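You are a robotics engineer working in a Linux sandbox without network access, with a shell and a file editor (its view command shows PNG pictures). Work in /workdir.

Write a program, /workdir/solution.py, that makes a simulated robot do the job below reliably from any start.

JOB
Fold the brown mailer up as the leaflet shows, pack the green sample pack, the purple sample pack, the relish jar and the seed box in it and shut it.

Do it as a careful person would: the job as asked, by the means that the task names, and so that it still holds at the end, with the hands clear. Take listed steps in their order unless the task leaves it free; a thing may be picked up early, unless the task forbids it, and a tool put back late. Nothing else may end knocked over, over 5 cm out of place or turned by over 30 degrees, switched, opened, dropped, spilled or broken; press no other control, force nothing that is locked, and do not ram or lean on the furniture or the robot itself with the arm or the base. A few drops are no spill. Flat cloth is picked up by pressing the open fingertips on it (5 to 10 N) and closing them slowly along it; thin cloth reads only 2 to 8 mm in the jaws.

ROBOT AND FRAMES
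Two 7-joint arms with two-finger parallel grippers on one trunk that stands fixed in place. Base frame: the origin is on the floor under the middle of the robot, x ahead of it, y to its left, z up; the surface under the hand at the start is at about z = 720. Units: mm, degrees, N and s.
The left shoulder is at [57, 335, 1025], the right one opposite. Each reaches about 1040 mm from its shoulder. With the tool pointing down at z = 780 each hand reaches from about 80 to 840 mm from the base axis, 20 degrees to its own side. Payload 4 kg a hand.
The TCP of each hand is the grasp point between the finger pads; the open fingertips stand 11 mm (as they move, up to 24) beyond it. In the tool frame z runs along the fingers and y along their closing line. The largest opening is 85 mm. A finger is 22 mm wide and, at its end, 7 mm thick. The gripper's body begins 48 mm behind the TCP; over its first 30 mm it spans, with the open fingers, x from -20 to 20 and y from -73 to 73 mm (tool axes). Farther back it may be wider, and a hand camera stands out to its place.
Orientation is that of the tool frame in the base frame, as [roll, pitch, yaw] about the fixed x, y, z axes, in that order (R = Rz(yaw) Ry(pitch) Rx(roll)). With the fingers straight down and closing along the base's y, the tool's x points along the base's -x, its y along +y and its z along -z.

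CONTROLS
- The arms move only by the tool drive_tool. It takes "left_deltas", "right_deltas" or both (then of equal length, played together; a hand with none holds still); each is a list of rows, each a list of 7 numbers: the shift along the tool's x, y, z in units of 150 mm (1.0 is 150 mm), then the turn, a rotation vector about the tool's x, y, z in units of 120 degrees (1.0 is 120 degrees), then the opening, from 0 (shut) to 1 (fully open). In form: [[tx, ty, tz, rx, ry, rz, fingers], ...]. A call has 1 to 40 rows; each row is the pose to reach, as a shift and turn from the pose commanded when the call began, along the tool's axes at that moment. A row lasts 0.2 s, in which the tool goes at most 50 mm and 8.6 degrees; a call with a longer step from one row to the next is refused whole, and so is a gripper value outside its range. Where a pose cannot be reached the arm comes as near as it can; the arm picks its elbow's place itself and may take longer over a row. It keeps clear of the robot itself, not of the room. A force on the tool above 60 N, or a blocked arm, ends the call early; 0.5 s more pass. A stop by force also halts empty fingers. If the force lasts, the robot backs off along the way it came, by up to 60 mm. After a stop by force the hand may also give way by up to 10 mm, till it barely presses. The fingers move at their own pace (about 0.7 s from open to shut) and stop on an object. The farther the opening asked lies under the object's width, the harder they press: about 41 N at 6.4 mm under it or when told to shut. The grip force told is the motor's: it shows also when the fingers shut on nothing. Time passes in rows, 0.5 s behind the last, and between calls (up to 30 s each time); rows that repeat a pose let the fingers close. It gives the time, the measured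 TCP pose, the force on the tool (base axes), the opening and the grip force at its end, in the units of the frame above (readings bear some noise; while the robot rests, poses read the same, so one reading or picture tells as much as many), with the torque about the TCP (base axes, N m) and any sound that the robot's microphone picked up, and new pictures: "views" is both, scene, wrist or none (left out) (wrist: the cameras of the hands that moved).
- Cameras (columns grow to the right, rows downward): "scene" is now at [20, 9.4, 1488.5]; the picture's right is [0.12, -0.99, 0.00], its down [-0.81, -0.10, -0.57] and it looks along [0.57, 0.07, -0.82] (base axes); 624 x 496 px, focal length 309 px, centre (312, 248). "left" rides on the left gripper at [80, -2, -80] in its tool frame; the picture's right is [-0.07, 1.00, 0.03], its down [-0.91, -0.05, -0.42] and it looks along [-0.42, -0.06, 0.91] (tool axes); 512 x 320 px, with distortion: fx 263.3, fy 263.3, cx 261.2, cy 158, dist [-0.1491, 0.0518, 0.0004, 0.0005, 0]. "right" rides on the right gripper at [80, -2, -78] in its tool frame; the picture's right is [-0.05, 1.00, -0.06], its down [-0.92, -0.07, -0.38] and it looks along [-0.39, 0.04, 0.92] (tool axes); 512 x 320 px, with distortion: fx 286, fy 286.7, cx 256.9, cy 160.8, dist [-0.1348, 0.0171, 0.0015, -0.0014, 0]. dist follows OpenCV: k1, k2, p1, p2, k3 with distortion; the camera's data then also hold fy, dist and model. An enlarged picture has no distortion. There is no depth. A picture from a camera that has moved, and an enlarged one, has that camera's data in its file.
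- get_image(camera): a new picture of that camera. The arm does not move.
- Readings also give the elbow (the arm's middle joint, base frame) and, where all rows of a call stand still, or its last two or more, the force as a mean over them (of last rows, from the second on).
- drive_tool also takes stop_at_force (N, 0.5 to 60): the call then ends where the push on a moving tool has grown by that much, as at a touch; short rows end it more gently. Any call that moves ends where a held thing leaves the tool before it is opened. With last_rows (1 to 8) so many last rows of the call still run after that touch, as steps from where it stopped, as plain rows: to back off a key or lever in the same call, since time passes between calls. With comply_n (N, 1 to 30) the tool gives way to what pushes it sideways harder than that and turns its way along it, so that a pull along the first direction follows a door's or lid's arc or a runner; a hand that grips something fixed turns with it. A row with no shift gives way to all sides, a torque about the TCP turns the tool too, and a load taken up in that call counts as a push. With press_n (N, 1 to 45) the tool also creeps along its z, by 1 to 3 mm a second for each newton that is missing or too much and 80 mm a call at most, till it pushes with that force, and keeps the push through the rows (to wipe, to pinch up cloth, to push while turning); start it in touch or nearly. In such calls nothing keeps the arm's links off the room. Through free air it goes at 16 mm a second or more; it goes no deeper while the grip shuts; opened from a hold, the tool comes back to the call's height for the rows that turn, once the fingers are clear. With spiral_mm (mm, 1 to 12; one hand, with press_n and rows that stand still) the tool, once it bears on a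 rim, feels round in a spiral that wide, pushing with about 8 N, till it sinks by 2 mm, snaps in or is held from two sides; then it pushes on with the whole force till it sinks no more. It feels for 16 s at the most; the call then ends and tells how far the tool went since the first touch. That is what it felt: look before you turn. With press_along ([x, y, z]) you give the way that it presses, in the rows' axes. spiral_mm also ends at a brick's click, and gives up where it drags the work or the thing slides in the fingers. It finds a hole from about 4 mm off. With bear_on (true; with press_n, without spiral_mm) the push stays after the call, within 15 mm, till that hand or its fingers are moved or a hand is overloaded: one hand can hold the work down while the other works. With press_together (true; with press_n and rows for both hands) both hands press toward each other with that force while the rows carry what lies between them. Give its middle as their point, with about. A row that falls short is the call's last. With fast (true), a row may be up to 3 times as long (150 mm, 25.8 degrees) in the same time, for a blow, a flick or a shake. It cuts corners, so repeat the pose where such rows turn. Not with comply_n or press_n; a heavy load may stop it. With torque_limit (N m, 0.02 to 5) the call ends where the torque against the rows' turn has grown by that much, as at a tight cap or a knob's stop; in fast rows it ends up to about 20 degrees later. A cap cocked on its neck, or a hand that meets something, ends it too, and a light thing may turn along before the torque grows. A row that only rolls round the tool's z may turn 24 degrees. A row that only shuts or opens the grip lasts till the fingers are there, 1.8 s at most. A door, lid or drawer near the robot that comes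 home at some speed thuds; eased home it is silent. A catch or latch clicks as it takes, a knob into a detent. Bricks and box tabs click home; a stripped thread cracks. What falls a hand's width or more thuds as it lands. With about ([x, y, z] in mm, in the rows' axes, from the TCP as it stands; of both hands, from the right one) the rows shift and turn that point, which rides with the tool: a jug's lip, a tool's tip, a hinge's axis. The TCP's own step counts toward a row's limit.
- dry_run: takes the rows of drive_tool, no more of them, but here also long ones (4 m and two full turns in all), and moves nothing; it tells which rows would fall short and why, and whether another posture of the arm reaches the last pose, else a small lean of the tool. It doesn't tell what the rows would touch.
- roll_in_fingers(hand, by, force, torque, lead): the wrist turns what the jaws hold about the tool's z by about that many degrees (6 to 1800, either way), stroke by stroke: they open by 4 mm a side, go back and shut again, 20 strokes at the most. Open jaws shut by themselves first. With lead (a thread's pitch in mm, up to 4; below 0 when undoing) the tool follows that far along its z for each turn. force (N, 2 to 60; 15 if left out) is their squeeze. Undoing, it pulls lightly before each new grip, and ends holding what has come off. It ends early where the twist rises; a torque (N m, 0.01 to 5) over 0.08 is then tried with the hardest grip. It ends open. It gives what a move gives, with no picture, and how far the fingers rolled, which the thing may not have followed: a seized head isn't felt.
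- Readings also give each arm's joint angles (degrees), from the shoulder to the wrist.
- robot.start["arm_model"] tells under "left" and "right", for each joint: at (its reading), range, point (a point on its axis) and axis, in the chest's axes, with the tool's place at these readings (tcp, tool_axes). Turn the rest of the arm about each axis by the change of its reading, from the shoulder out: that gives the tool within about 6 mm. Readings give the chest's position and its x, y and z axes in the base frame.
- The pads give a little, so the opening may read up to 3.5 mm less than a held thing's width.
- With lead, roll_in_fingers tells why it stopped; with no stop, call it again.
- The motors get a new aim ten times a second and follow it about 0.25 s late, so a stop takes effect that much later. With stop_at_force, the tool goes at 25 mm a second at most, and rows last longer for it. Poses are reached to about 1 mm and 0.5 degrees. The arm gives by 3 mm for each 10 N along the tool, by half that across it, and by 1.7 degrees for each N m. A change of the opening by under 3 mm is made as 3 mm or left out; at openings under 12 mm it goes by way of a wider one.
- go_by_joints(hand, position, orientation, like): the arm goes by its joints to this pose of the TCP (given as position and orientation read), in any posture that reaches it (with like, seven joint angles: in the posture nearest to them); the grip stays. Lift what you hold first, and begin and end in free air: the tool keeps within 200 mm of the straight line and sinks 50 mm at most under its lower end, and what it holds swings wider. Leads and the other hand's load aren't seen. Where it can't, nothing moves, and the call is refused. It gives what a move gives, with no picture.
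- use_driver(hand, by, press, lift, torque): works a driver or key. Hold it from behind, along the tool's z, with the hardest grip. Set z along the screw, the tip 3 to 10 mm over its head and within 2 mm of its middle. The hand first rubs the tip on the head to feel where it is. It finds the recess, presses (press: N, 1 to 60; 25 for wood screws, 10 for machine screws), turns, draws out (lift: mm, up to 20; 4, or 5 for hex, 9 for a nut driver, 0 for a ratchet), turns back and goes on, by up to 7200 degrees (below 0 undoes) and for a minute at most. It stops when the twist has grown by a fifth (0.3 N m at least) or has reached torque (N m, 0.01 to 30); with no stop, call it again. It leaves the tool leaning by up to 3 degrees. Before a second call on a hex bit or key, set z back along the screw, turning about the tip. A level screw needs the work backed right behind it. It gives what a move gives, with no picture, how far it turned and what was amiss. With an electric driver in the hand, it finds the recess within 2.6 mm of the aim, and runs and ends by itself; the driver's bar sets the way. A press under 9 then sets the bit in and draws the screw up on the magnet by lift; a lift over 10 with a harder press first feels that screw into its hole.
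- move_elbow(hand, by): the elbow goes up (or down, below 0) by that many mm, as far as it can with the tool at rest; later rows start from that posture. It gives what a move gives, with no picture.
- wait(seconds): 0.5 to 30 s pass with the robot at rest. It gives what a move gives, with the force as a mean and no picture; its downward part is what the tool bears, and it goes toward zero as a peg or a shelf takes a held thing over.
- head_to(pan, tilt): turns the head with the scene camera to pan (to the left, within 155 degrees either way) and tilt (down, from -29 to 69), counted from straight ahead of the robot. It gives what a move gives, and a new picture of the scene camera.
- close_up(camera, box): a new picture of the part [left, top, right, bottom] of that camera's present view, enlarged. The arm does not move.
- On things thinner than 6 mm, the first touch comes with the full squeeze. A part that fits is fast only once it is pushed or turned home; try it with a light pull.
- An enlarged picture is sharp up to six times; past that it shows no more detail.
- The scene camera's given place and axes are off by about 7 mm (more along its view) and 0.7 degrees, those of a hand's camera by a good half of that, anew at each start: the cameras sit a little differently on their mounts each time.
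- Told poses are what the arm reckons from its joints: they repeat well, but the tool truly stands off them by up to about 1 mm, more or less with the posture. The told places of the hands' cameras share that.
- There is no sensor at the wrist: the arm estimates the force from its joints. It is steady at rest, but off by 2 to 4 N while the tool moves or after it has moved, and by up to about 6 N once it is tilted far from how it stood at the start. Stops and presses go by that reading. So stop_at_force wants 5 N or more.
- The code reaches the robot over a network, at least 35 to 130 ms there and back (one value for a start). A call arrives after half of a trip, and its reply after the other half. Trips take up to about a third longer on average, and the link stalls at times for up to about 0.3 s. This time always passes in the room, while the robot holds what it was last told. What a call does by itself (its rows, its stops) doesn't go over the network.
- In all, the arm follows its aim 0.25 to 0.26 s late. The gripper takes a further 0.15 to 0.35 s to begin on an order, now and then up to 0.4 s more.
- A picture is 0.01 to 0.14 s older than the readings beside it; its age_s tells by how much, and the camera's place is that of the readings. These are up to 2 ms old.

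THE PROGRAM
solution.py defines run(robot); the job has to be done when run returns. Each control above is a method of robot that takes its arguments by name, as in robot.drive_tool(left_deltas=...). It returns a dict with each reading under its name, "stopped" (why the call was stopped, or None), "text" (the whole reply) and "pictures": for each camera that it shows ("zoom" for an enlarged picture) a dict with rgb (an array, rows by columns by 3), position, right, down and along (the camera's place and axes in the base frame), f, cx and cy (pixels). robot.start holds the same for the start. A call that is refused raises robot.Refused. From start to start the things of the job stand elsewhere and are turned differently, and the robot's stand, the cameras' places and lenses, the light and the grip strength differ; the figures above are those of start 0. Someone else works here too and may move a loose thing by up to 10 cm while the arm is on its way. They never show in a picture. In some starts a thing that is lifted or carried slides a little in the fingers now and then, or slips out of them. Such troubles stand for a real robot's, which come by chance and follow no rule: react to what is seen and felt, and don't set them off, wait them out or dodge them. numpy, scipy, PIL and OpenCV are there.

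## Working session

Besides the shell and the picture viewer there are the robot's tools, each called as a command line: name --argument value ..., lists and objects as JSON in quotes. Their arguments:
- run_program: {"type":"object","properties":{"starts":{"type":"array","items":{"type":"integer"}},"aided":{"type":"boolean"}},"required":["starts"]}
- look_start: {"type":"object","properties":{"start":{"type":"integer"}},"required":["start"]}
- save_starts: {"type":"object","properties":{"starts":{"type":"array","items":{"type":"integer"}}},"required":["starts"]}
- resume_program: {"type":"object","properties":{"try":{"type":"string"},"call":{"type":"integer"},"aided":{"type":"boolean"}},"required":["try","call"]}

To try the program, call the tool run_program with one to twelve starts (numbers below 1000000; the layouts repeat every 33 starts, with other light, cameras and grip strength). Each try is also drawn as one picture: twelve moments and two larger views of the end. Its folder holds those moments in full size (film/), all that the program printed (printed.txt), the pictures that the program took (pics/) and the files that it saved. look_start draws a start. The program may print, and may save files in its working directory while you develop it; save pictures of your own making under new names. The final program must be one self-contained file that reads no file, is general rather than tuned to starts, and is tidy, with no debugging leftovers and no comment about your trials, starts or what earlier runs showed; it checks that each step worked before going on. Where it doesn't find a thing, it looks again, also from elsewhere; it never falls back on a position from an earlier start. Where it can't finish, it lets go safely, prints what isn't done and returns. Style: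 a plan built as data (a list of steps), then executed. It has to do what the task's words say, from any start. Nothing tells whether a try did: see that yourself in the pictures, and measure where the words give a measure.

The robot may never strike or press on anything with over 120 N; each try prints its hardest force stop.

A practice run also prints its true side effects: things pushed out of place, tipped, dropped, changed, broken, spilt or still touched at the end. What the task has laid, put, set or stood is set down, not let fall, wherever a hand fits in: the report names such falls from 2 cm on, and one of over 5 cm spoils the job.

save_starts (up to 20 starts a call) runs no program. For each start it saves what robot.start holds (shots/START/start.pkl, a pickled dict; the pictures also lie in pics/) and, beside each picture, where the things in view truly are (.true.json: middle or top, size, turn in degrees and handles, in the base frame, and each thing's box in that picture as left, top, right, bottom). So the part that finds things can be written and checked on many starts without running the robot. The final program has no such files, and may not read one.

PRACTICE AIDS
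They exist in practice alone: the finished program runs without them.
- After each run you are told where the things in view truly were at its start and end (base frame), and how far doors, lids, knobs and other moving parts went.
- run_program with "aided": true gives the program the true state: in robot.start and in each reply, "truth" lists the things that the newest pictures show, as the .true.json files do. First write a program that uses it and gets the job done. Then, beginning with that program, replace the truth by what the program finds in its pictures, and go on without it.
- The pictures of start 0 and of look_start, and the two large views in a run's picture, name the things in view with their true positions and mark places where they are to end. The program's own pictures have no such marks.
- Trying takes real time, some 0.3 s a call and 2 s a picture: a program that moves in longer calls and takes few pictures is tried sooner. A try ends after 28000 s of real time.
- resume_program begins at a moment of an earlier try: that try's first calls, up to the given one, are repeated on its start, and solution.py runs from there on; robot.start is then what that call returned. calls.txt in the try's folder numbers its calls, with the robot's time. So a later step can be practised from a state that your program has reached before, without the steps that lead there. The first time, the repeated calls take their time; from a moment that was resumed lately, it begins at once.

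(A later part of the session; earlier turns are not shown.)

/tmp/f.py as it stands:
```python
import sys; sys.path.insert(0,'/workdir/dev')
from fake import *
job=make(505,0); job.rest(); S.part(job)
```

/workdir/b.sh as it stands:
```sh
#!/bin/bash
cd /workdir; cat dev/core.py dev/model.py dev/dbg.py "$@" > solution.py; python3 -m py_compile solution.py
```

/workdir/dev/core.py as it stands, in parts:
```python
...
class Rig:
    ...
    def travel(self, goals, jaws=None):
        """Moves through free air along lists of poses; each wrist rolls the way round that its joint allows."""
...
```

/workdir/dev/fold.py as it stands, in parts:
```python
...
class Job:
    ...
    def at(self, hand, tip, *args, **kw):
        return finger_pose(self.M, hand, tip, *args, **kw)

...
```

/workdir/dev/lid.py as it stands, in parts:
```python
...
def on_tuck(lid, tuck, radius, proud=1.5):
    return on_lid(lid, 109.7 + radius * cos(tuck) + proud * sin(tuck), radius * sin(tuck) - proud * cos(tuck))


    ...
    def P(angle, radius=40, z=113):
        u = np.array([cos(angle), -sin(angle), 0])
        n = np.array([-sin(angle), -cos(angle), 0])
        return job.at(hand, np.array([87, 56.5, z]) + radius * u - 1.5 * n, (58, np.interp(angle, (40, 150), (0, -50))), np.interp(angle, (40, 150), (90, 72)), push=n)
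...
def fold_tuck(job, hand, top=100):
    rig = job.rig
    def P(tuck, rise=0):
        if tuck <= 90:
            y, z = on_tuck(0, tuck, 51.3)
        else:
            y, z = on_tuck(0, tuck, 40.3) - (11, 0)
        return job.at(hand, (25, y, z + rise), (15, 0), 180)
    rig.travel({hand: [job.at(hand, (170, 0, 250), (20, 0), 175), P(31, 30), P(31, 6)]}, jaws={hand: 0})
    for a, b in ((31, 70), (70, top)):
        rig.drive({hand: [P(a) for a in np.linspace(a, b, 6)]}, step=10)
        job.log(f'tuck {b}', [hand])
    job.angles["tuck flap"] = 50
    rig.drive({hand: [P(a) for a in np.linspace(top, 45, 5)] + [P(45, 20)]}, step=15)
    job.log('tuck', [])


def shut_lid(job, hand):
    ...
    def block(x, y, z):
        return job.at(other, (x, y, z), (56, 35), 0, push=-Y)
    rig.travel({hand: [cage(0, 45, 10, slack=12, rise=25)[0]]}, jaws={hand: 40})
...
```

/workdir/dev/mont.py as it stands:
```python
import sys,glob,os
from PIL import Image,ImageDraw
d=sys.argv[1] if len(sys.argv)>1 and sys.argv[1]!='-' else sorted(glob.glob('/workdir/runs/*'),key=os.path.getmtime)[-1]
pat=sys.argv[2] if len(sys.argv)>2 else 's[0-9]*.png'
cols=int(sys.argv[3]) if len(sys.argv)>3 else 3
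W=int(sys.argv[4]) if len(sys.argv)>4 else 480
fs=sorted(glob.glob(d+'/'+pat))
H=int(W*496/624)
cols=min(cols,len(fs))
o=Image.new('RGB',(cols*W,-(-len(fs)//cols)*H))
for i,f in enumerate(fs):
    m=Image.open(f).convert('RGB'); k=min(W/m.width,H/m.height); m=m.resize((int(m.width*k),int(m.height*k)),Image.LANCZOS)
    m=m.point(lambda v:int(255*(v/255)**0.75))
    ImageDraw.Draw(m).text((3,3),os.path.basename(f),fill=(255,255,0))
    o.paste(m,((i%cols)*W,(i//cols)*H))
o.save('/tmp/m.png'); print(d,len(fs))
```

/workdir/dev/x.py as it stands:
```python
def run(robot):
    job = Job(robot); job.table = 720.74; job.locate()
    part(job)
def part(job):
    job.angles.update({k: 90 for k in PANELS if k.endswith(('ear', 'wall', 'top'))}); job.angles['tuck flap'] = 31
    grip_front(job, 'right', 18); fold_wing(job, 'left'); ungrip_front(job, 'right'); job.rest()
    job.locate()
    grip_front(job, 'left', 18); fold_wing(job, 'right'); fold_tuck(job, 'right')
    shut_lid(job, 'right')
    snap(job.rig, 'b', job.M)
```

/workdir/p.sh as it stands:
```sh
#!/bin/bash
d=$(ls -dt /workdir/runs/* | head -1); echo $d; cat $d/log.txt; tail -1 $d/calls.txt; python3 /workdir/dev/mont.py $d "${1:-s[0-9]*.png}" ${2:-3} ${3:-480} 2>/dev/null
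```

```bash
cd /workdir && sed -i 's/(56, 35), 0, push=-Y/(56, 42), 15, push=-Y/' dev/lid.py && ./b.sh dev/fold.py dev/lid.py dev/x.py; python3 /tmp/f.py | cut -c1-200 | grep -E "shut_lid" | grep -E "J|hands|far|lB|lT"
```

```text
70s ungrip_front:482<shut_lid:643 n2 lT:fW=0@0 lB:fW=0@0
72s ungrip_front:484<shut_lid:643 n5 lB:fW=6@0
77s shut_lid:644<part:666 n20 lT:bW=0@19
```

resume_program --try "runs/029_start2" --call 171 --aided true

```text
start 2: the program ran to its end; ended at 539 s after 53 calls; force stops 0; side effects: sample box flap is still touched; picture: runs/032_start2/film.png
truly, at the start (base frame, mm): brown mailer middle [462.0, -13.0, 722.0], turned -110.0 degrees; sample pack middle [705.0, -333.0, 738.0], turned -49.0 degrees; brown mailer inside top [466.0, -14.0, 723.0], turned -110.0 degrees; sample pack middle [737.0, 140.0, 738.0], turned -112.0 degrees; relish jar middle [702.0, 282.0, 738.0], turned -94.0 degrees; seed box middle [558.0, -293.0, 729.0], turned 107.0 degrees; brown mailer left inner wall middle [527.0, 168.0, 722.0], turned to 0.0 degrees (shut 90.0, open 0.0); brown mailer left wall top middle [516.0, 138.0, 722.0], turned to 0.0 degrees (shut 90.0, open 0.0); brown mailer left outer wall middle [505.0, 107.0, 722.0], turned to -0.0 degrees (shut 90.0, open 0.0); brown mailer left back ear middle [582.0, 72.0, 722.0], turned to 0.0 degrees (shut 90.0, open 0.0); brown mailer left front ear middle [423.0, 128.0, 722.0], turned to -0.0 degrees (shut 90.0, open 0.0); brown mailer left lid wing middle [659.0, 32.0, 722.0], turned to 0.0 degrees (shut 90.0, open 0.0); brown mailer right back ear middle [501.0, -154.0, 722.0], turned to 0.0 degrees (shut 90.0, open 0.0); brown mailer right lid wing middle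 [586.0, -172.0, 722.0], turned to 0.0 degrees (shut 90.0, open 0.0); brown mailer back wall middle [543.0, -42.0, 722.0], turned to -0.0 degrees (shut 90.0, open 0.0); brown mailer front wall middle [382.0, 16.0, 722.0], turned to 0.0 degrees (shut 90.0, open 0.0)
truly, at the end (base frame, mm): brown mailer middle [443.0, -181.0, 737.0], turned -44.0 degrees; sample pack middle [705.0, -333.0, 738.0], turned -49.0 degrees; sample pack middle [737.0, 140.0, 738.0], turned -112.0 degrees; relish jar middle [702.0, 282.0, 738.0], turned -94.0 degrees; seed box middle [558.0, -293.0, 729.0], turned 107.0 degrees; brown mailer tuck flap middle [438.0, -221.0, 890.0], turned to -37.2 degrees (shut 90.0, open 0.0); brown mailer lid middle [464.0, -181.0, 830.0], turned to 48.2 degrees (shut 90.0, open 0.0); brown mailer right lid wing middle [511.0, -248.0, 802.0], turned to 97.0 degrees (shut 90.0, open 0.0); brown mailer right wall top middle [517.0, -253.0, 780.0], turned to 92.6 degrees (shut 90.0, open 0.0); brown mailer front wall middle [407.0, -224.0, 766.0], turned to 89.6 degrees (shut 90.0, open 0.0); brown mailer right front ear middle [491.0, -272.0, 750.0], turned to 89.5 degrees (shut 90.0, open 0.0); brown mailer left lid wing middle [392.0, -131.0, 828.0], turned to 96.7 degrees (shut 90.0, open 0.0); brown mailer right inner wall middle [511.0, -247.0, 752.0], turned to 86.7 degrees (shut 90.0, open 0.0); brown mailer right outer wall middle [516.0, -252.0, 751.0], turned to 89.5 degrees (shut 90.0, open 0.0); brown mailer back wall middle [486.0, -144.0, 766.0], turned to 90.7 degrees (shut 90.0, open 0.0); brown mailer left wall top middle [382.0, -121.0, 809.0], turned to 92.7 degrees (shut 90.0, open 0.0)
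truly, parts that move: brown mailer left inner wall turns from 90 (shut) to 0 (open) degrees: 0 at the start, 0 to 86.6 on the way, 86.6 at the end; brown mailer left wall top turns from 90 (shut) to 0 (open) degrees: 0 at the start, 0 to 92.8 on the way, 92.7 at the end; brown mailer left outer wall turns from 90 (shut) to 0 (open) degrees: -0 at the start, -0 to 89.5 on the way, 89.5 at the end; brown mailer left back ear turns from 90 (shut) to 0 (open) degrees: 0 at the start, 0 to 0 on the way, 0 at the end; brown mailer left front ear turns from 90 (shut) to 0 (open) degrees: -0 at the start, -0 to -0 on the way, -0 at the end; brown mailer left lid wing turns from 90 (shut) to 0 (open) degrees: 0 at the start, 0 to 164.1 on the way, 96.7 at the end; brown mailer right back ear turns from 90 (shut) to 0 (open) degrees: 0 at the start, 0 to 0 on the way, 0 at the end; brown mailer right lid wing turns from 90 (shut) to 0 (open) degrees: 0 at the start, 0 to 165.2 on the way, 97 at the end
```

```bash
cd /workdir && ./p.sh "s[0-9]*.png" 2 480 | grep -v "wing 1" | cut -c1-260
```

```text
/workdir/runs/032_start2
[396] gripped: r tip[ 42.9 -56.6  16.4] err[ 0.8 -0.1  6.5] F[ 3.6 -3.4 16.5] o2.9/29N | M505,2,722 y-90 t0 LWt=93 LiW=86 LoW=90 RWt=93 RiW=87 RlidWg=1 RoW=90 bW=90 fW=90 
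[414] held: l tip[-47.5  48.8 112.1] err[-0.4  0.  -0.8] F[ 1.7  2.1 -1.2] o0.0/25N |  
[417] wing: M506,2,722 y-90 t0 LlidWg=98 bW=89 lid=-2 
[429] gripped: l tip[-42.6 -55.8  17.4] err[-0.5  0.7  7.5] F[-2.1 -3.6 18. ] o2.9/28N | M505,1,722 y-90 t0 lid=-1 
[446] held: r tip[ 47.7  47.6 112.1] err[ 0.6 -1.1 -0.8] F[-1.1 -2.7 -0.5] o0.0/27N | RlidWg=164 
[450] wing: RlidWg=97 lid=-1 
[456] tuck 70: r tip[ 25.7   8.  186.5] err[ 0.6 -0.8 -1.7] F[-1.   1.2 -0.2] o0.0/27N | tuck=31 
[457] tuck 100: r tip[ 24.8   4.9 162.7] err[-0.3 -0.6 -1. ] F[-2.9 -0.3  2.7] o0.0/27N |  
[459] tuck:  
[465] cage: r tip[ 10.4  47.5 189.8] err[ 0.3 -0.6 -0.7] F[-0.2 -0.5  1.7] o40.0/0N |  
[466] cage: r tip[ 10.4  41.  176.6] err[ 0.3 -0.9 -1. ] F[-0.4  0.3  2.3] o42.9/0N |  
STOP 468.6 stopped in row 3 (right hand): the held thing left the tool; the commanded pose is now the measured one
[469] cage: r tip[ 10.1  38.1 162. ] err[ 0.  -0.3 -0.3] F[-0.3  0.5  2.9] o43.2/2N | bW=90 tuck=25 
[480] shut: r tip[ 10.2  12.4 149.8] err[ 0.2 -0.7 -1. ] F[-0.7 -0.5  0.9] o42.2/0N | M484,-1,722 y-90 t0 lid=1 
[482] shut: r tip[  9.9  -6.3 139.1] err[-0.   1.1  4.9] F[-0.2 -0.3 11.8] o43.5/3N | M474,-2,722 y-90 t0 bW=91 lid=6 tuck=33 
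[484] shut: r tip[  8.8 -19.9 128.2] err[-1.1  1.3 15.3] F[ 3.1 -5.4 27.5] o45.4/10N | M475,-1,722 y-90 t0 lid=18 tuck=40 
[486] shut: r tip[  9.  -27.3  96.9] err[-0.9 -0.6  3.1] F[-1.6 -4.2  9. ] o49.9/4N | M492,-1,736 y-90 t15 bW=87 fW=87 lid=70 tuck=6 
[488] shut: r tip[  9.1 -33.   77.6] err[-0.7 -3.2  2.1] F[-0.8 -5.9  5.8] o42.2/0N | M505,-1,724 y-89 t2 bW=88 fW=88 lid=73 tuck=-12 
[490] shut: r tip[  9.3 -41.9  68.6] err[-0.6 -3.5  0.8] F[ 0.2 -7.   4.7] o62.4/2N | M509,-1,722 y-89 t0 bW=90 fW=89 
[491] shut: r tip[  9.6 -45.   64.2] err[-0.3 -2.1  1.9] F[-0.3 -6.5  5.9] o63.4/3N | bW=91 lid=77 tuck=-24 
[492] shut: r tip[  9.2 -47.9  58.2] err[-0.7 -2.7  2.3] F[-0.2 -4.9  6.7] o63.4/4N | M509,0,722 y-90 t0 lid=84 tuck=-37 
[493] shut: r tip[  9.2 -48.   51.4] err[-0.8 -2.7  3.1] F[ 0.7 -7.1  8.9] o63.4/5N | lid=89 tuck=-41 
[503] held: l tip[ 3.8 71.4 30.9] err[-1.3  2.9  0.9] F[2.4 7.4 1.9] o0.0/24N | r tip[  9.2 -47.9  51.3] err[-0.8 -2.6  3. ] F[-0.5 -6.6  8.7] o63.4/4N | fW=90 
[507] leave: r tip[ 10.2 -46.6  54.3] err[ 0.2 -1.2  1.1] F[-0.6 -3.   3.9] o62.7/4N | M512,-1,722 y-90 t0 lid=88 tuck=-35 
[508] leave: r tip[  9.9 -45.6  59.5] err[-0.2 -0.5  0.1] F[-1.2 -2.1  2.8] o62.7/2N | M515,-1,722 y-90 t0 lid=84 tuck=-26 
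[510] leave: r tip[  9.9 -40.4  86.5] err[-0.1 -1.4 -1.7] F[-1.4 -1.1  1.7] o71.7/0N | M515,-2,722 y-90 t0 lid=63 tuck=-12 
[513] leave: r tip[ 10.  -39.5 146.6] err[-0.  -0.5 -1.4] F[-0.5 -1.5  0.2] o71.0/0N | M514,-2,722 y-90 t0 LiW=87 lid=55 
[538] end: M443,-181,737 y-44 t9 lid=48 tuck=-37 
224 538.5 s close_up
/workdir/runs/032_start2 2
```

View /tmp/m.png

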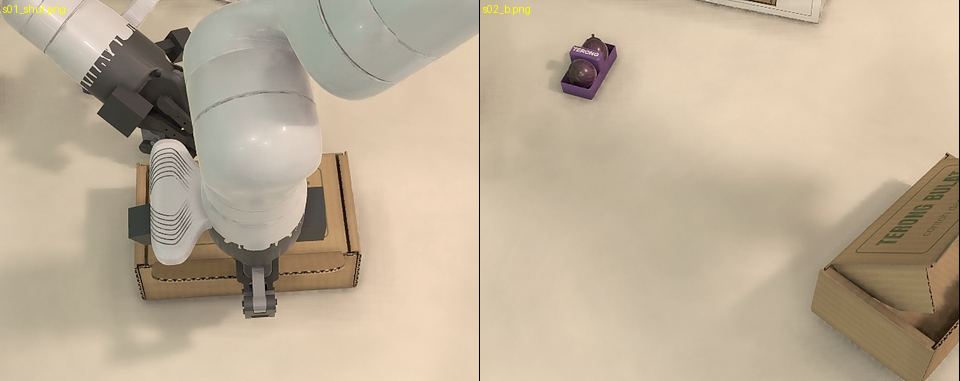

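```bash
cd /workdir && python3 - <<'E'
s=open('dev/lid.py').read()
old=s[s.index("    def P(tuck, rise=0):"):s.index("    rig.travel({hand: [job.at(hand, (170, 0, 250)")]
new='''    def P(tuck, rise=0):
        y, z = on_tuck(np.interp(tuck, (40, 70), (-3, -1)), tuck, 51.3) + (2, -2)
        return job.at(hand, (25, y, z + rise), (15, 0), 180)
'''
s=s.replace(old,new)
open('dev/lid.py','w').write(s)
E
./b.sh dev/fold.py dev/lid.py dev/x.py
```

```text
(no output)
```

resume_program --try "runs/029_start2" --call 171 --aided true

```text
start 2: the program ran to its end; ended at 533 s after 53 calls; force stops 0; side effects: none; picture: runs/033_start2/film.png
truly, at the start (base frame, mm): brown mailer middle [462.0, -13.0, 722.0], turned -110.0 degrees; sample pack middle [705.0, -333.0, 738.0], turned -49.0 degrees; brown mailer inside top [466.0, -14.0, 723.0], turned -110.0 degrees; sample pack middle [737.0, 140.0, 738.0], turned -112.0 degrees; relish jar middle [702.0, 282.0, 738.0], turned -94.0 degrees; seed box middle [558.0, -293.0, 729.0], turned 107.0 degrees; brown mailer left inner wall middle [527.0, 168.0, 722.0], turned to 0.0 degrees (shut 90.0, open 0.0); brown mailer left wall top middle [516.0, 138.0, 722.0], turned to 0.0 degrees (shut 90.0, open 0.0); brown mailer left outer wall middle [505.0, 107.0, 722.0], turned to -0.0 degrees (shut 90.0, open 0.0); brown mailer left back ear middle [582.0, 72.0, 722.0], turned to 0.0 degrees (shut 90.0, open 0.0); brown mailer left front ear middle [423.0, 128.0, 722.0], turned to -0.0 degrees (shut 90.0, open 0.0); brown mailer left lid wing middle [659.0, 32.0, 722.0], turned to 0.0 degrees (shut 90.0, open 0.0); brown mailer right back ear middle [501.0, -154.0, 722.0], turned to 0.0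 degrees (shut 90.0, open 0.0); brown mailer right lid wing middle [586.0, -172.0, 722.0], turned to 0.0 degrees (shut 90.0, open 0.0); brown mailer back wall middle [543.0, -42.0, 722.0], turned to -0.0 degrees (shut 90.0, open 0.0); brown mailer front wall middle [382.0, 16.0, 722.0], turned to 0.0 degrees (shut 90.0, open 0.0)
truly, at the end (base frame, mm): brown mailer middle [501.0, -1.0, 722.0], turned -90.0 degrees; sample pack middle [705.0, -333.0, 738.0], turned -49.0 degrees; brown mailer inside top [505.0, -1.0, 723.0], turned -90.0 degrees; sample pack middle [737.0, 140.0, 738.0], turned -112.0 degrees; relish jar middle [702.0, 282.0, 738.0], turned -94.0 degrees; seed box middle [558.0, -293.0, 729.0], turned 107.0 degrees; brown mailer right wall top middle [501.0, -96.0, 780.0], turned to 92.7 degrees (shut 90.0, open 0.0); brown mailer left wall top middle [500.0, 94.0, 780.0], turned to 92.8 degrees (shut 90.0, open 0.0); brown mailer right outer wall middle [501.0, -100.0, 751.0], turned to 89.5 degrees (shut 90.0, open 0.0); brown mailer left outer wall middle [500.0, 97.0, 751.0], turned to 89.5 degrees (shut 90.0, open 0.0); brown mailer right inner wall middle [501.0, -92.0, 751.0], turned to 86.6 degrees (shut 90.0, open 0.0); brown mailer right lid wing middle [502.0, -85.0, 757.0], turned to 97.0 degrees (shut 90.0, open 0.0); brown mailer left inner wall middle [500.0, 90.0, 751.0], turned to 86.5 degrees (shut 90.0, open 0.0); brown mailer left lid wing middle [500.0, 84.0, 757.0], turned to 96.3 degrees (shut 90.0, open 0.0); brown mailer lid middle [501.0, -1.0, 778.0], turned to 91.3 degrees (shut 90.0, open 0.0); brown mailer front wall middle [444.0, -2.0, 751.0], turned to 89.2 degrees (shut 90.0, open 0.0)
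truly, parts that move: brown mailer left inner wall turns from 90 (shut) to 0 (open) degrees: 0 at the start, 0 to 86.5 on the way, 86.5 at the end; brown mailer left wall top turns from 90 (shut) to 0 (open) degrees: 0 at the start, 0 to 92.8 on the way, 92.8 at the end; brown mailer left outer wall turns from 90 (shut) to 0 (open) degrees: -0 at the start, -0 to 89.5 on the way, 89.5 at the end; brown mailer left back ear turns from 90 (shut) to 0 (open) degrees: 0 at the start, 0 to 0 on the way, 0 at the end; brown mailer left front ear turns from 90 (shut) to 0 (open) degrees: -0 at the start, -0 to -0 on the way, -0 at the end; brown mailer left lid wing turns from 90 (shut) to 0 (open) degrees: 0 at the start, 0 to 165.8 on the way, 96.3 at the end; brown mailer right back ear turns from 90 (shut) to 0 (open) degrees: 0 at the start, 0 to 0 on the way, 0 at the end; brown mailer right lid wing turns from 90 (shut) to 0 (open) degrees: 0 at the start, 0 to 163.7 on the way, 97 at the end
```

```bash
cd /workdir && ./p.sh "s[0-9]*.png" 2 480 | grep -v -E "wing|gripped" | cut -c1-260
```

```text
/workdir/runs/033_start2
[414] held: l tip[-47.4  48.8 112.4] err[-0.2  0.  -0.5] F[ 2.3  2.3 -0.8] o0.0/25N |  
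[446] held: r tip[ 47.8  47.9 111.9] err[ 0.7 -0.9 -1. ] F[-0.1 -2.  -2.3] o0.0/27N |  
[455] tuck 70: r tip[ 24.9  11.4 188.9] err[-0.2 -1.7  1.9] F[ 0.1 -2.4  6.5] o0.0/27N | lid=1 tuck=70 
[457] tuck 100: r tip[ 24.8   8.3 161.2] err[-0.3 -1.2  0.6] F[-2.  -0.6  5.9] o0.0/27N | tuck=103 
[459] tuck: tuck=52 
[464] cage: r tip[ 10.2  47.5 189.2] err[ 0.1 -0.5 -1.4] F[-1.2  1.2  1.6] o40.0/0N | bW=90 lid=2 tuck=53 
[465] cage: r tip[  9.8  41.8 176.7] err[-0.2 -0.2 -0.9] F[0.  0.6 1.9] o43.2/0N | lid=3 tuck=65 
[466] cage: r tip[  9.7  36.9 161.8] err[-0.4 -1.3 -0.5] F[-0.6  0.6  4.5] o43.2/2N | lid=4 tuck=85 
[477] shut: r tip[ 10.6  12.9 150.7] err[ 0.5 -0.1 -0.2] F[-1.5  1.   5.1] o43.2/0N | M506,-1,722 y-91 t0 LlidWg=96 bW=91 lid=16 tuck=91 
[479] shut: r tip[ 10.6  -9.1 133.8] err[ 0.5 -1.4 -0.4] F[-1.9  0.8  4.1] o43.2/0N | M507,-1,722 y-91 t0 lid=30 tuck=94 
[481] shut: r tip[ 10.3 -22.6 111.8] err[ 0.2 -0.9 -0.6] F[-0.6 -1.8  2.4] o43.2/1N | M507,-1,722 y-90 t0 lid=44 tuck=100 
[482] shut: r tip[ 10.6 -28.1  92.3] err[ 0.5 -1.5 -0.4] F[-1.5 -4.5  4.4] o43.5/2N | lid=56 tuck=104 
[484] shut: r tip[ 10.7 -31.5  75.7] err[ 0.6 -1.4  0.1] F[-1.4 -4.2  3.8] o44.2/3N | lid=67 
[485] shut: r tip[ 11.1 -37.   70.5] err[1.  1.5 2.3] F[-0.9 -0.8  7.3] o64.0/3N | M502,-1,723 y-90 t1 fW=88 tuck=103 
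STOP 485.8 stopped in row 2 (right hand): the held thing left the tool; the commanded pose is now the measured one
[487] shut: r tip[ 10.2 -42.9  61.7] err[ 0.2 -0.  -0.2] F[-1.  -1.5  1.8] o62.1/0N | M500,-1,722 y-90 t0 fW=89 lid=77 tuck=100 
[488] shut: r tip[  9.8 -44.9  56.4] err[-0.2  0.5  0.9] F[-1.2  0.1  4.9] o62.1/1N | M501,-1,722 y-89 t0 lid=85 tuck=94 
[489] shut: r tip[  9.7 -45.1  49.1] err[-0.2  0.3  1.1] F[-1.1 -0.5  3.7] o62.1/0N | lid=91 tuck=88 
[499] held: l tip[ 3.8 68.5 29.6] err[0. 0. 0.] F[0.8 4.6 1.1] o0.0/27N | r tip[  9.7 -45.   49.1] err[-0.2  0.4  1.1] F[-1.  -0.5  3.8] o62.1/1N |  
[503] leave: r tip[ 10.1 -45.4  51.7] err[ 0.1  0.1 -1.1] F[-1.7 -1.9  1.3] o61.4/0N | M501,-1,722 y-90 t0  
[504] leave: r tip[  9.7 -45.3  58.7] err[-0.2 -0.2 -0.4] F[-0.3 -0.9  1.5] o61.4/0N |  
[506] leave: r tip[ 10.5 -38.3  88. ] err[0.6 0.6 0.2] F[-0.4 -2.1  1. ] o70.4/0N |  
[508] leave: r tip[  9.8 -38.7 147.9] err[-0.1  0.2  0.1] F[-0.7 -1.   2. ] o70.4/0N |  
[533] end:  
224 532.8 s close_up
/workdir/runs/033_start2 2
```

```bash
cd /workdir && cat dev/core.py dev/model.py dev/dbg.py
```

```text
import math
import re
import numpy as np
import cv2
from scipy.spatial.transform import Rotation

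HANDS = ("left", "right")
X, Y, Z = np.eye(3)
FULL_OPENING = 85.0


def unit(v):
    v = np.asarray(v, float)
    return v / np.linalg.norm(v)


def turn(axis, degrees):
    return Rotation.from_rotvec(unit(axis) * math.radians(degrees)).as_matrix()


def frame(origin, axes=np.eye(3)):
    T = np.eye(4)
    T[:3, :3], T[:3, 3] = axes, origin
    return T


def apply(T, points):
    return np.asarray(points, float) @ T[:3, :3].T + T[:3, 3]


def tip_reach(opening):
    """How far the fingertips stand beyond the TCP at this opening."""
    return -33.0 + math.sqrt(57.0 ** 2 - (opening / 2 - 6.2) ** 2)


def tool_axes(along, camera_side):
    z = unit(along)
    x = unit(np.asarray(camera_side, float) - z * np.dot(camera_side, z))
    return np.column_stack([x, np.cross(z, x), z])


def blend(A, B, t):
    spin = Rotation.from_matrix(A[:3, :3].T @ B[:3, :3]).as_rotvec()
    return frame(A[:3, 3] + t * (B[:3, 3] - A[:3, 3]), A[:3, :3] @ Rotation.from_rotvec(t * spin).as_matrix())


def gap(A, B):
    """Distance and angle between two poses."""
    return (np.linalg.norm(B[:3, 3] - A[:3, 3]),
            math.degrees(Rotation.from_matrix(A[:3, :3].T @ B[:3, :3]).magnitude()))


class Rig:
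    """The robot, driven through absolute tool poses."""

    def __init__(self, robot):
        self.robot, self.reading = robot, robot.start
        self.aim = {h: self.pose(h) for h in HANDS}
        self.jaws = {h: self.reading[h + "_opening"] for h in HANDS}

    def pose(self, hand):
        axes = Rotation.from_euler("xyz", self.reading[hand + "_orientation"], degrees=True).as_matrix()
        return frame(self.reading[hand + "_position"], axes)

    def force(self, hand):
        return np.array(self.reading[hand + "_ft_force"])

    def call(self, control, **arguments):
        reply = getattr(self.robot, control)(**arguments)
        self.reading = {**self.reading, **reply}
        [out(f"[{reply['time']:.0f}] SOUND", l) for l in reply['text'].split('\n') if re.search('sound|click|thud|crack', l)]
        return reply

    def drive(self, paths, step=40.0, spin=8.0, jaws=None, carrying=False, **options):
        """Leads each hand through its stations, in step with the other. Returns why it stopped, if it did.

        A station is a pose, or a pose with the opening to have there.
        """
        self.jaws.update(jaws or {})
        count = max(len(p) for p in paths.values())
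        stations = {h: [(self.aim[h], self.jaws[h])] for h in paths}
        for h, p in paths.items():
            for s in list(p) + [p[-1]] * (count - len(p)):
                stations[h].append(s if isinstance(s, tuple) else (s, stations[h][-1][1]))
        rows = {h: [] for h in paths}
        for i in range(count):
            gaps = [gap(s[i][0], s[i + 1][0]) for s in stations.values()]
            n = max(1, math.ceil(max(max(d / step, a / spin) for d, a in gaps) - 1e-6))
            for h, s in stations.items():
                (A, a), (B, b) = s[i:i + 2]
                rows[h] += [(blend(A, B, k / n), a + (b - a) * k / n) for k in range(1, n + 1)]
        first, total = 0, len(next(iter(rows.values())))
        while first < total:
            part = {h: r[first:first + 40] for h, r in rows.items()}
            reply = self.call("drive_tool", **{h + "_deltas": [self.row(h, *s) for s in p] for h, p in part.items()}, **options)
            stopped = reply["stopped"] or ("out of reach" if "out of reach" in reply["text"] else None)
            for h, p in part.items():
                self.aim[h], self.jaws[h] = p[-1]
            if not stopped:
                first += 40
                continue
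            self.aim.update({h: self.pose(h) for h in (HANDS if "measured" in stopped else part)})
            out('STOP', reply['time'], [l[:300] for l in reply['text'].split('\n') if 'reach' in l] or stopped)
            if carrying or "left the tool" not in stopped:
                return stopped
            row = re.search(r"row (\d+)", stopped)
            first = min(first + (int(row.group(1)) - 1 if row else 39), total - 1)
        return None

    def row(self, hand, pose, opening):
        D = np.linalg.inv(self.aim[hand]) @ pose
        spin = Rotation.from_matrix(D[:3, :3]).as_rotvec(degrees=True)
        return [*map(float, D[:3, 3] / 150), *map(float, spin / 120), float(np.clip(opening / FULL_OPENING, 0, 1))]

    def travel(self, goals, jaws=None):
        """Moves through free air along lists of poses; each wrist rolls the way round that its joint allows."""
        count = max(len(g) for g in goals.values())
        goals = {h: [self.aim[h]] + list(g) + [g[-1]] * (count - len(g)) for h, g in goals.items()}
        paths = {h: [] for h in goals}
        for i in range(count):
            ends = {h: (posture(h, g[i]), posture(h, g[i + 1])) for h, g in goals.items()}
            n = max(1, math.ceil(max(max(np.linalg.norm((b - a)[:3]) / 44, np.linalg.norm((b - a)[3:]) / 8.2) for a, b in ends.values())))
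            for h, (a, b) in ends.items():
                paths[h] += [from_posture(a + (b - a) * (k + 1) / n) for k in range(n)]
        return self.drive(paths, step=49.0, spin=8.5, jaws=jaws)


SIDE = {"left": -1, "right": 1}
OTHER = {"left": "right", "right": "left"}
DOWN = np.diag([1.0, -1.0, -1.0])


def swing_to(along):
    """The rotation vector, in degrees, that tips a hanging tool into this direction."""
    axis = np.cross(-Z, along)
    size = np.linalg.norm(axis)
    return axis / size * math.degrees(math.atan2(size, -along[2])) if size > 1e-9 else np.zeros(3)


def posture(hand, T):
    """A pose as position, lean and roll; the roll is counted within the range of that hand's wrist."""
    swing = swing_to(T[:3, 2])
    upright = Rotation.from_rotvec(-swing, degrees=True).apply(T[:3, 0])
    roll = (SIDE[hand] * math.degrees(math.atan2(upright[1], upright[0])) + 140) % 360 - 140
    return np.r_[T[:3, 3], swing[:2], SIDE[hand] * roll]


def from_posture(p):
    return frame(p[:3], Rotation.from_rotvec([p[3], p[4], 0], degrees=True).as_matrix() @ turn(Z, p[5]) @ DOWN)


def cos(degrees):
    return math.cos(math.radians(degrees))


def sin(degrees):
    return math.sin(math.radians(degrees))


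def finger_pose(M, hand, tip, lean=(0, 0), roll=180, opening=0.0, push=None):
    """The tool pose with the fingertips at tip, in the mailer's frame M mirrored so that +x is the hand's own side.

    lean: degrees outward and toward the lid. roll: 0 has the camera toward the lid, 90 inward, 180 to the front.
    With push, it is the fingertips' foremost corner in that direction that comes to lie at tip.
    """
    along = unit([-math.tan(math.radians(lean[0])), -math.tan(math.radians(lean[1])), -1])
    camera = Rotation.from_rotvec(swing_to(along), degrees=True).apply([-sin(roll), cos(roll), 0])
    tip = np.array(tip, float)
    if push is not None:
        push = unit(push)
        tip -= push * (11 * abs(push @ camera) + (opening / 2 + 6.5) * abs(push @ np.cross(along, camera)))
    mirror = np.array([SIDE[hand], 1, 1])
    return M @ frame((tip - along * tip_reach(opening)) * mirror, tool_axes(along * mirror, camera * mirror))


# The mailer, flat, in its own frame: the origin is on the table under the middle of the base, x runs
# to the right along the base and y toward the lid. A panel is (parent, a point of its hinge, the way
# it extends from the hinge, its outline).
CARD = 3.0


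def both_sides(half):
    return half + [(-x, y) for x, y in reversed(half)]


def make_panels():
    ear = [(96.5, 59.5), (143, 59.5), (146.5, 63), (146.5, 96), (123, 110), (96.5, 111.5)]
    wing = [(87.5, 117), (100, 121), (112, 130.5), (124, 144.5), (135, 162), (135, 199), (87.5, 216.5)]
    panels = {
        "base": (None, (0, 0), (0, 1), both_sides([(98, -56.5), (98, 56.5)])),
        "front wall": ("base", (0, -56.5), (0, -1), both_sides([(96.5, -114), (96.5, -56.5)])),
        "back wall": ("base", (0, 56.5), (0, 1), both_sides([(96.5, 56.5), (96.5, 114.5)])),
        "lid": ("back wall", (0, 114.5), (0, 1), both_sides([(87.5, 114.5), (87.5, 224.2)])),
        "tuck flap": ("lid", (0, 224.2), (0, 1), both_sides([(82.5, 224.2), (82.5, 255.5), (80, 265.5), (72.5, 273), (62.5, 275.5)])),
    }
    for hand, s in SIDE.items():
        for name, parent, hinge, outline in (
                ("front ear", "front wall", 95, [(x, -y) for x, y in reversed(ear)]),
                ("back ear", "back wall", 95, ear),
                ("lid wing", "lid", 87, wing),
                ("outer wall", "base", 98.2, [(98.2, -58), (156.3, -58), (156.3, 58), (98.2, 58)]),
                ("wall top", hand + " outer wall", 156.3, [(156.3, -54), (163.1, -54), (163.1, 54), (156.3, 54)]),
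                ("inner wall", hand + " wall top", 163.1, [(163.1, -54), (217.5, -51), (217.5, 51), (163.1, 54)])):
            panels[f"{hand} {name}"] = (parent, (s * hinge, 0), (s, 0), [(s * x, y) for x, y in outline][::s])
    return panels


PANELS = make_panels()


def panel_frames(angles):
    """For each panel, the motion that takes it from where it lies in the flat blank to where these angles put it."""
    frames = {"base": np.eye(4)}
    for name, (parent, hinge, outward, _) in PANELS.items():
        if parent:
            pivot, axes = np.array([*hinge, CARD / 2]), turn((outward[1], -outward[0], 0), angles.get(name, 0))
            frames[name] = frames[parent] @ frame(pivot - axes @ pivot, axes)
    return frames

# ---- development helpers
from PIL import Image
import time as _time
np.set_printoptions(precision=1, suppress=True, linewidth=200)
def out(*a):
    with open('log.txt','a') as f: print(*a,file=f)
def tr(rig, name):
    for t in rig.reading.get('truth', []):
        if t['name'] == name: return t
def true_frame(rig):
    m = tr(rig, 'brown mailer')
    return frame([m['centre'][0], m['centre'][1], m['foot_top_z'][0]], turn(Z, m['yaw']))
AB={'left':'L','right':'R','back':'b','front':'f','wall':'W','ear':'E','outer':'o','inner':'i','top':'t','lid':'lid','wing':'Wg','tuck':'tuck','flap':''}
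_seen={}
def angles(rig):
    m = tr(rig, 'brown mailer')
    s = f"M{m['centre'][0]:.0f},{m['centre'][1]:.0f},{m['centre'][2]:.0f} y{m['yaw']:.0f} t{m['tilt']} " if m else ''
    now = sorted(''.join(AB[w] for w in t['name'].split()[2:]) + f"={t['now']:.0f}" for t in rig.reading.get('truth', []) if 'moves' in t and t['name'].startswith('brown') and abs(t['now'])>0.4)
    new = [a for a in now if _seen.get(a.split('=')[0]) != a]
    _seen.update({a.split('=')[0]: a for a in now})
    if _seen.get('M') == s: s = ''
    elif s: _seen['M'] = s
    return s + ' '.join(new)
def log(rig, tag, M=np.eye(4), hands=HANDS):
    Mi = np.linalg.inv(M); s = f"[{rig.reading['time']:.0f}] {tag}: "
    for h in hands:
        P = Mi @ rig.pose(h); A = Mi @ rig.aim[h]
        tip = P[:3, 3] + P[:3, 2] * tip_reach(rig.reading[h + '_opening'])
        s += f"{h[0]} tip{tip} err{P[:3,3]-A[:3,3]} F{Mi[:3,:3] @ rig.force(h)} o{rig.reading[h+'_opening']}/{rig.reading[h+'_finger_force']:.0f}N | "
    ex=[l[:400] for l in rig.reading['text'].split('\n') if not l.startswith(('time','left_','right_','chest','head','stop','heard')) and 'joints allow a turn' not in l and 'times; it has' not in l and l]
    out(s + angles(rig), ex or '')
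_n=[0]
def snap(rig, name, M, cam='scene', half=230, at=(0,50,30)):
    p = rig.reading.get('pics0',{}).get(cam) or rig.robot.start['pictures'].get(cam)
    if p is None or cam!='scene':
        p = rig.call('get_image',camera=cam)['pictures'][cam]
        rig.reading['pics0']={**rig.reading.get('pics0',{}),cam:p}
    if cam=='scene':
        d = apply(M, at) - p['position']; z = d @ p['along']
        u, v = p['cx'] + p['f'] * (d @ p['right']) / z, p['cy'] + p['f'] * (d @ p['down']) / z
        w = half * p['f'] / z
        p = rig.call('close_up', camera=cam, box=[int(u - w), int(v - .8 * w), int(u + w), int(v + .8 * w)])['pictures']['zoom']
    _n[0]+=1
    Image.fromarray(p['rgb']).save(f's{_n[0]:02d}_{name}.png')
def tp(M, tip, along=(0,0,-1), cam=(0,-1,0), opening=0, at=(0,0,0)):
    R = tool_axes(along, cam)
    return M @ frame(np.array(tip, float) - R @ (np.array(at,float) + Z*tip_reach(opening)), R)
def lean(ax, ay):
    """finger direction when the hand's top leans ax degrees toward +x and ay toward +y"""
    return unit([-math.tan(math.radians(ax)), -math.tan(math.radians(ay)), -1])
```

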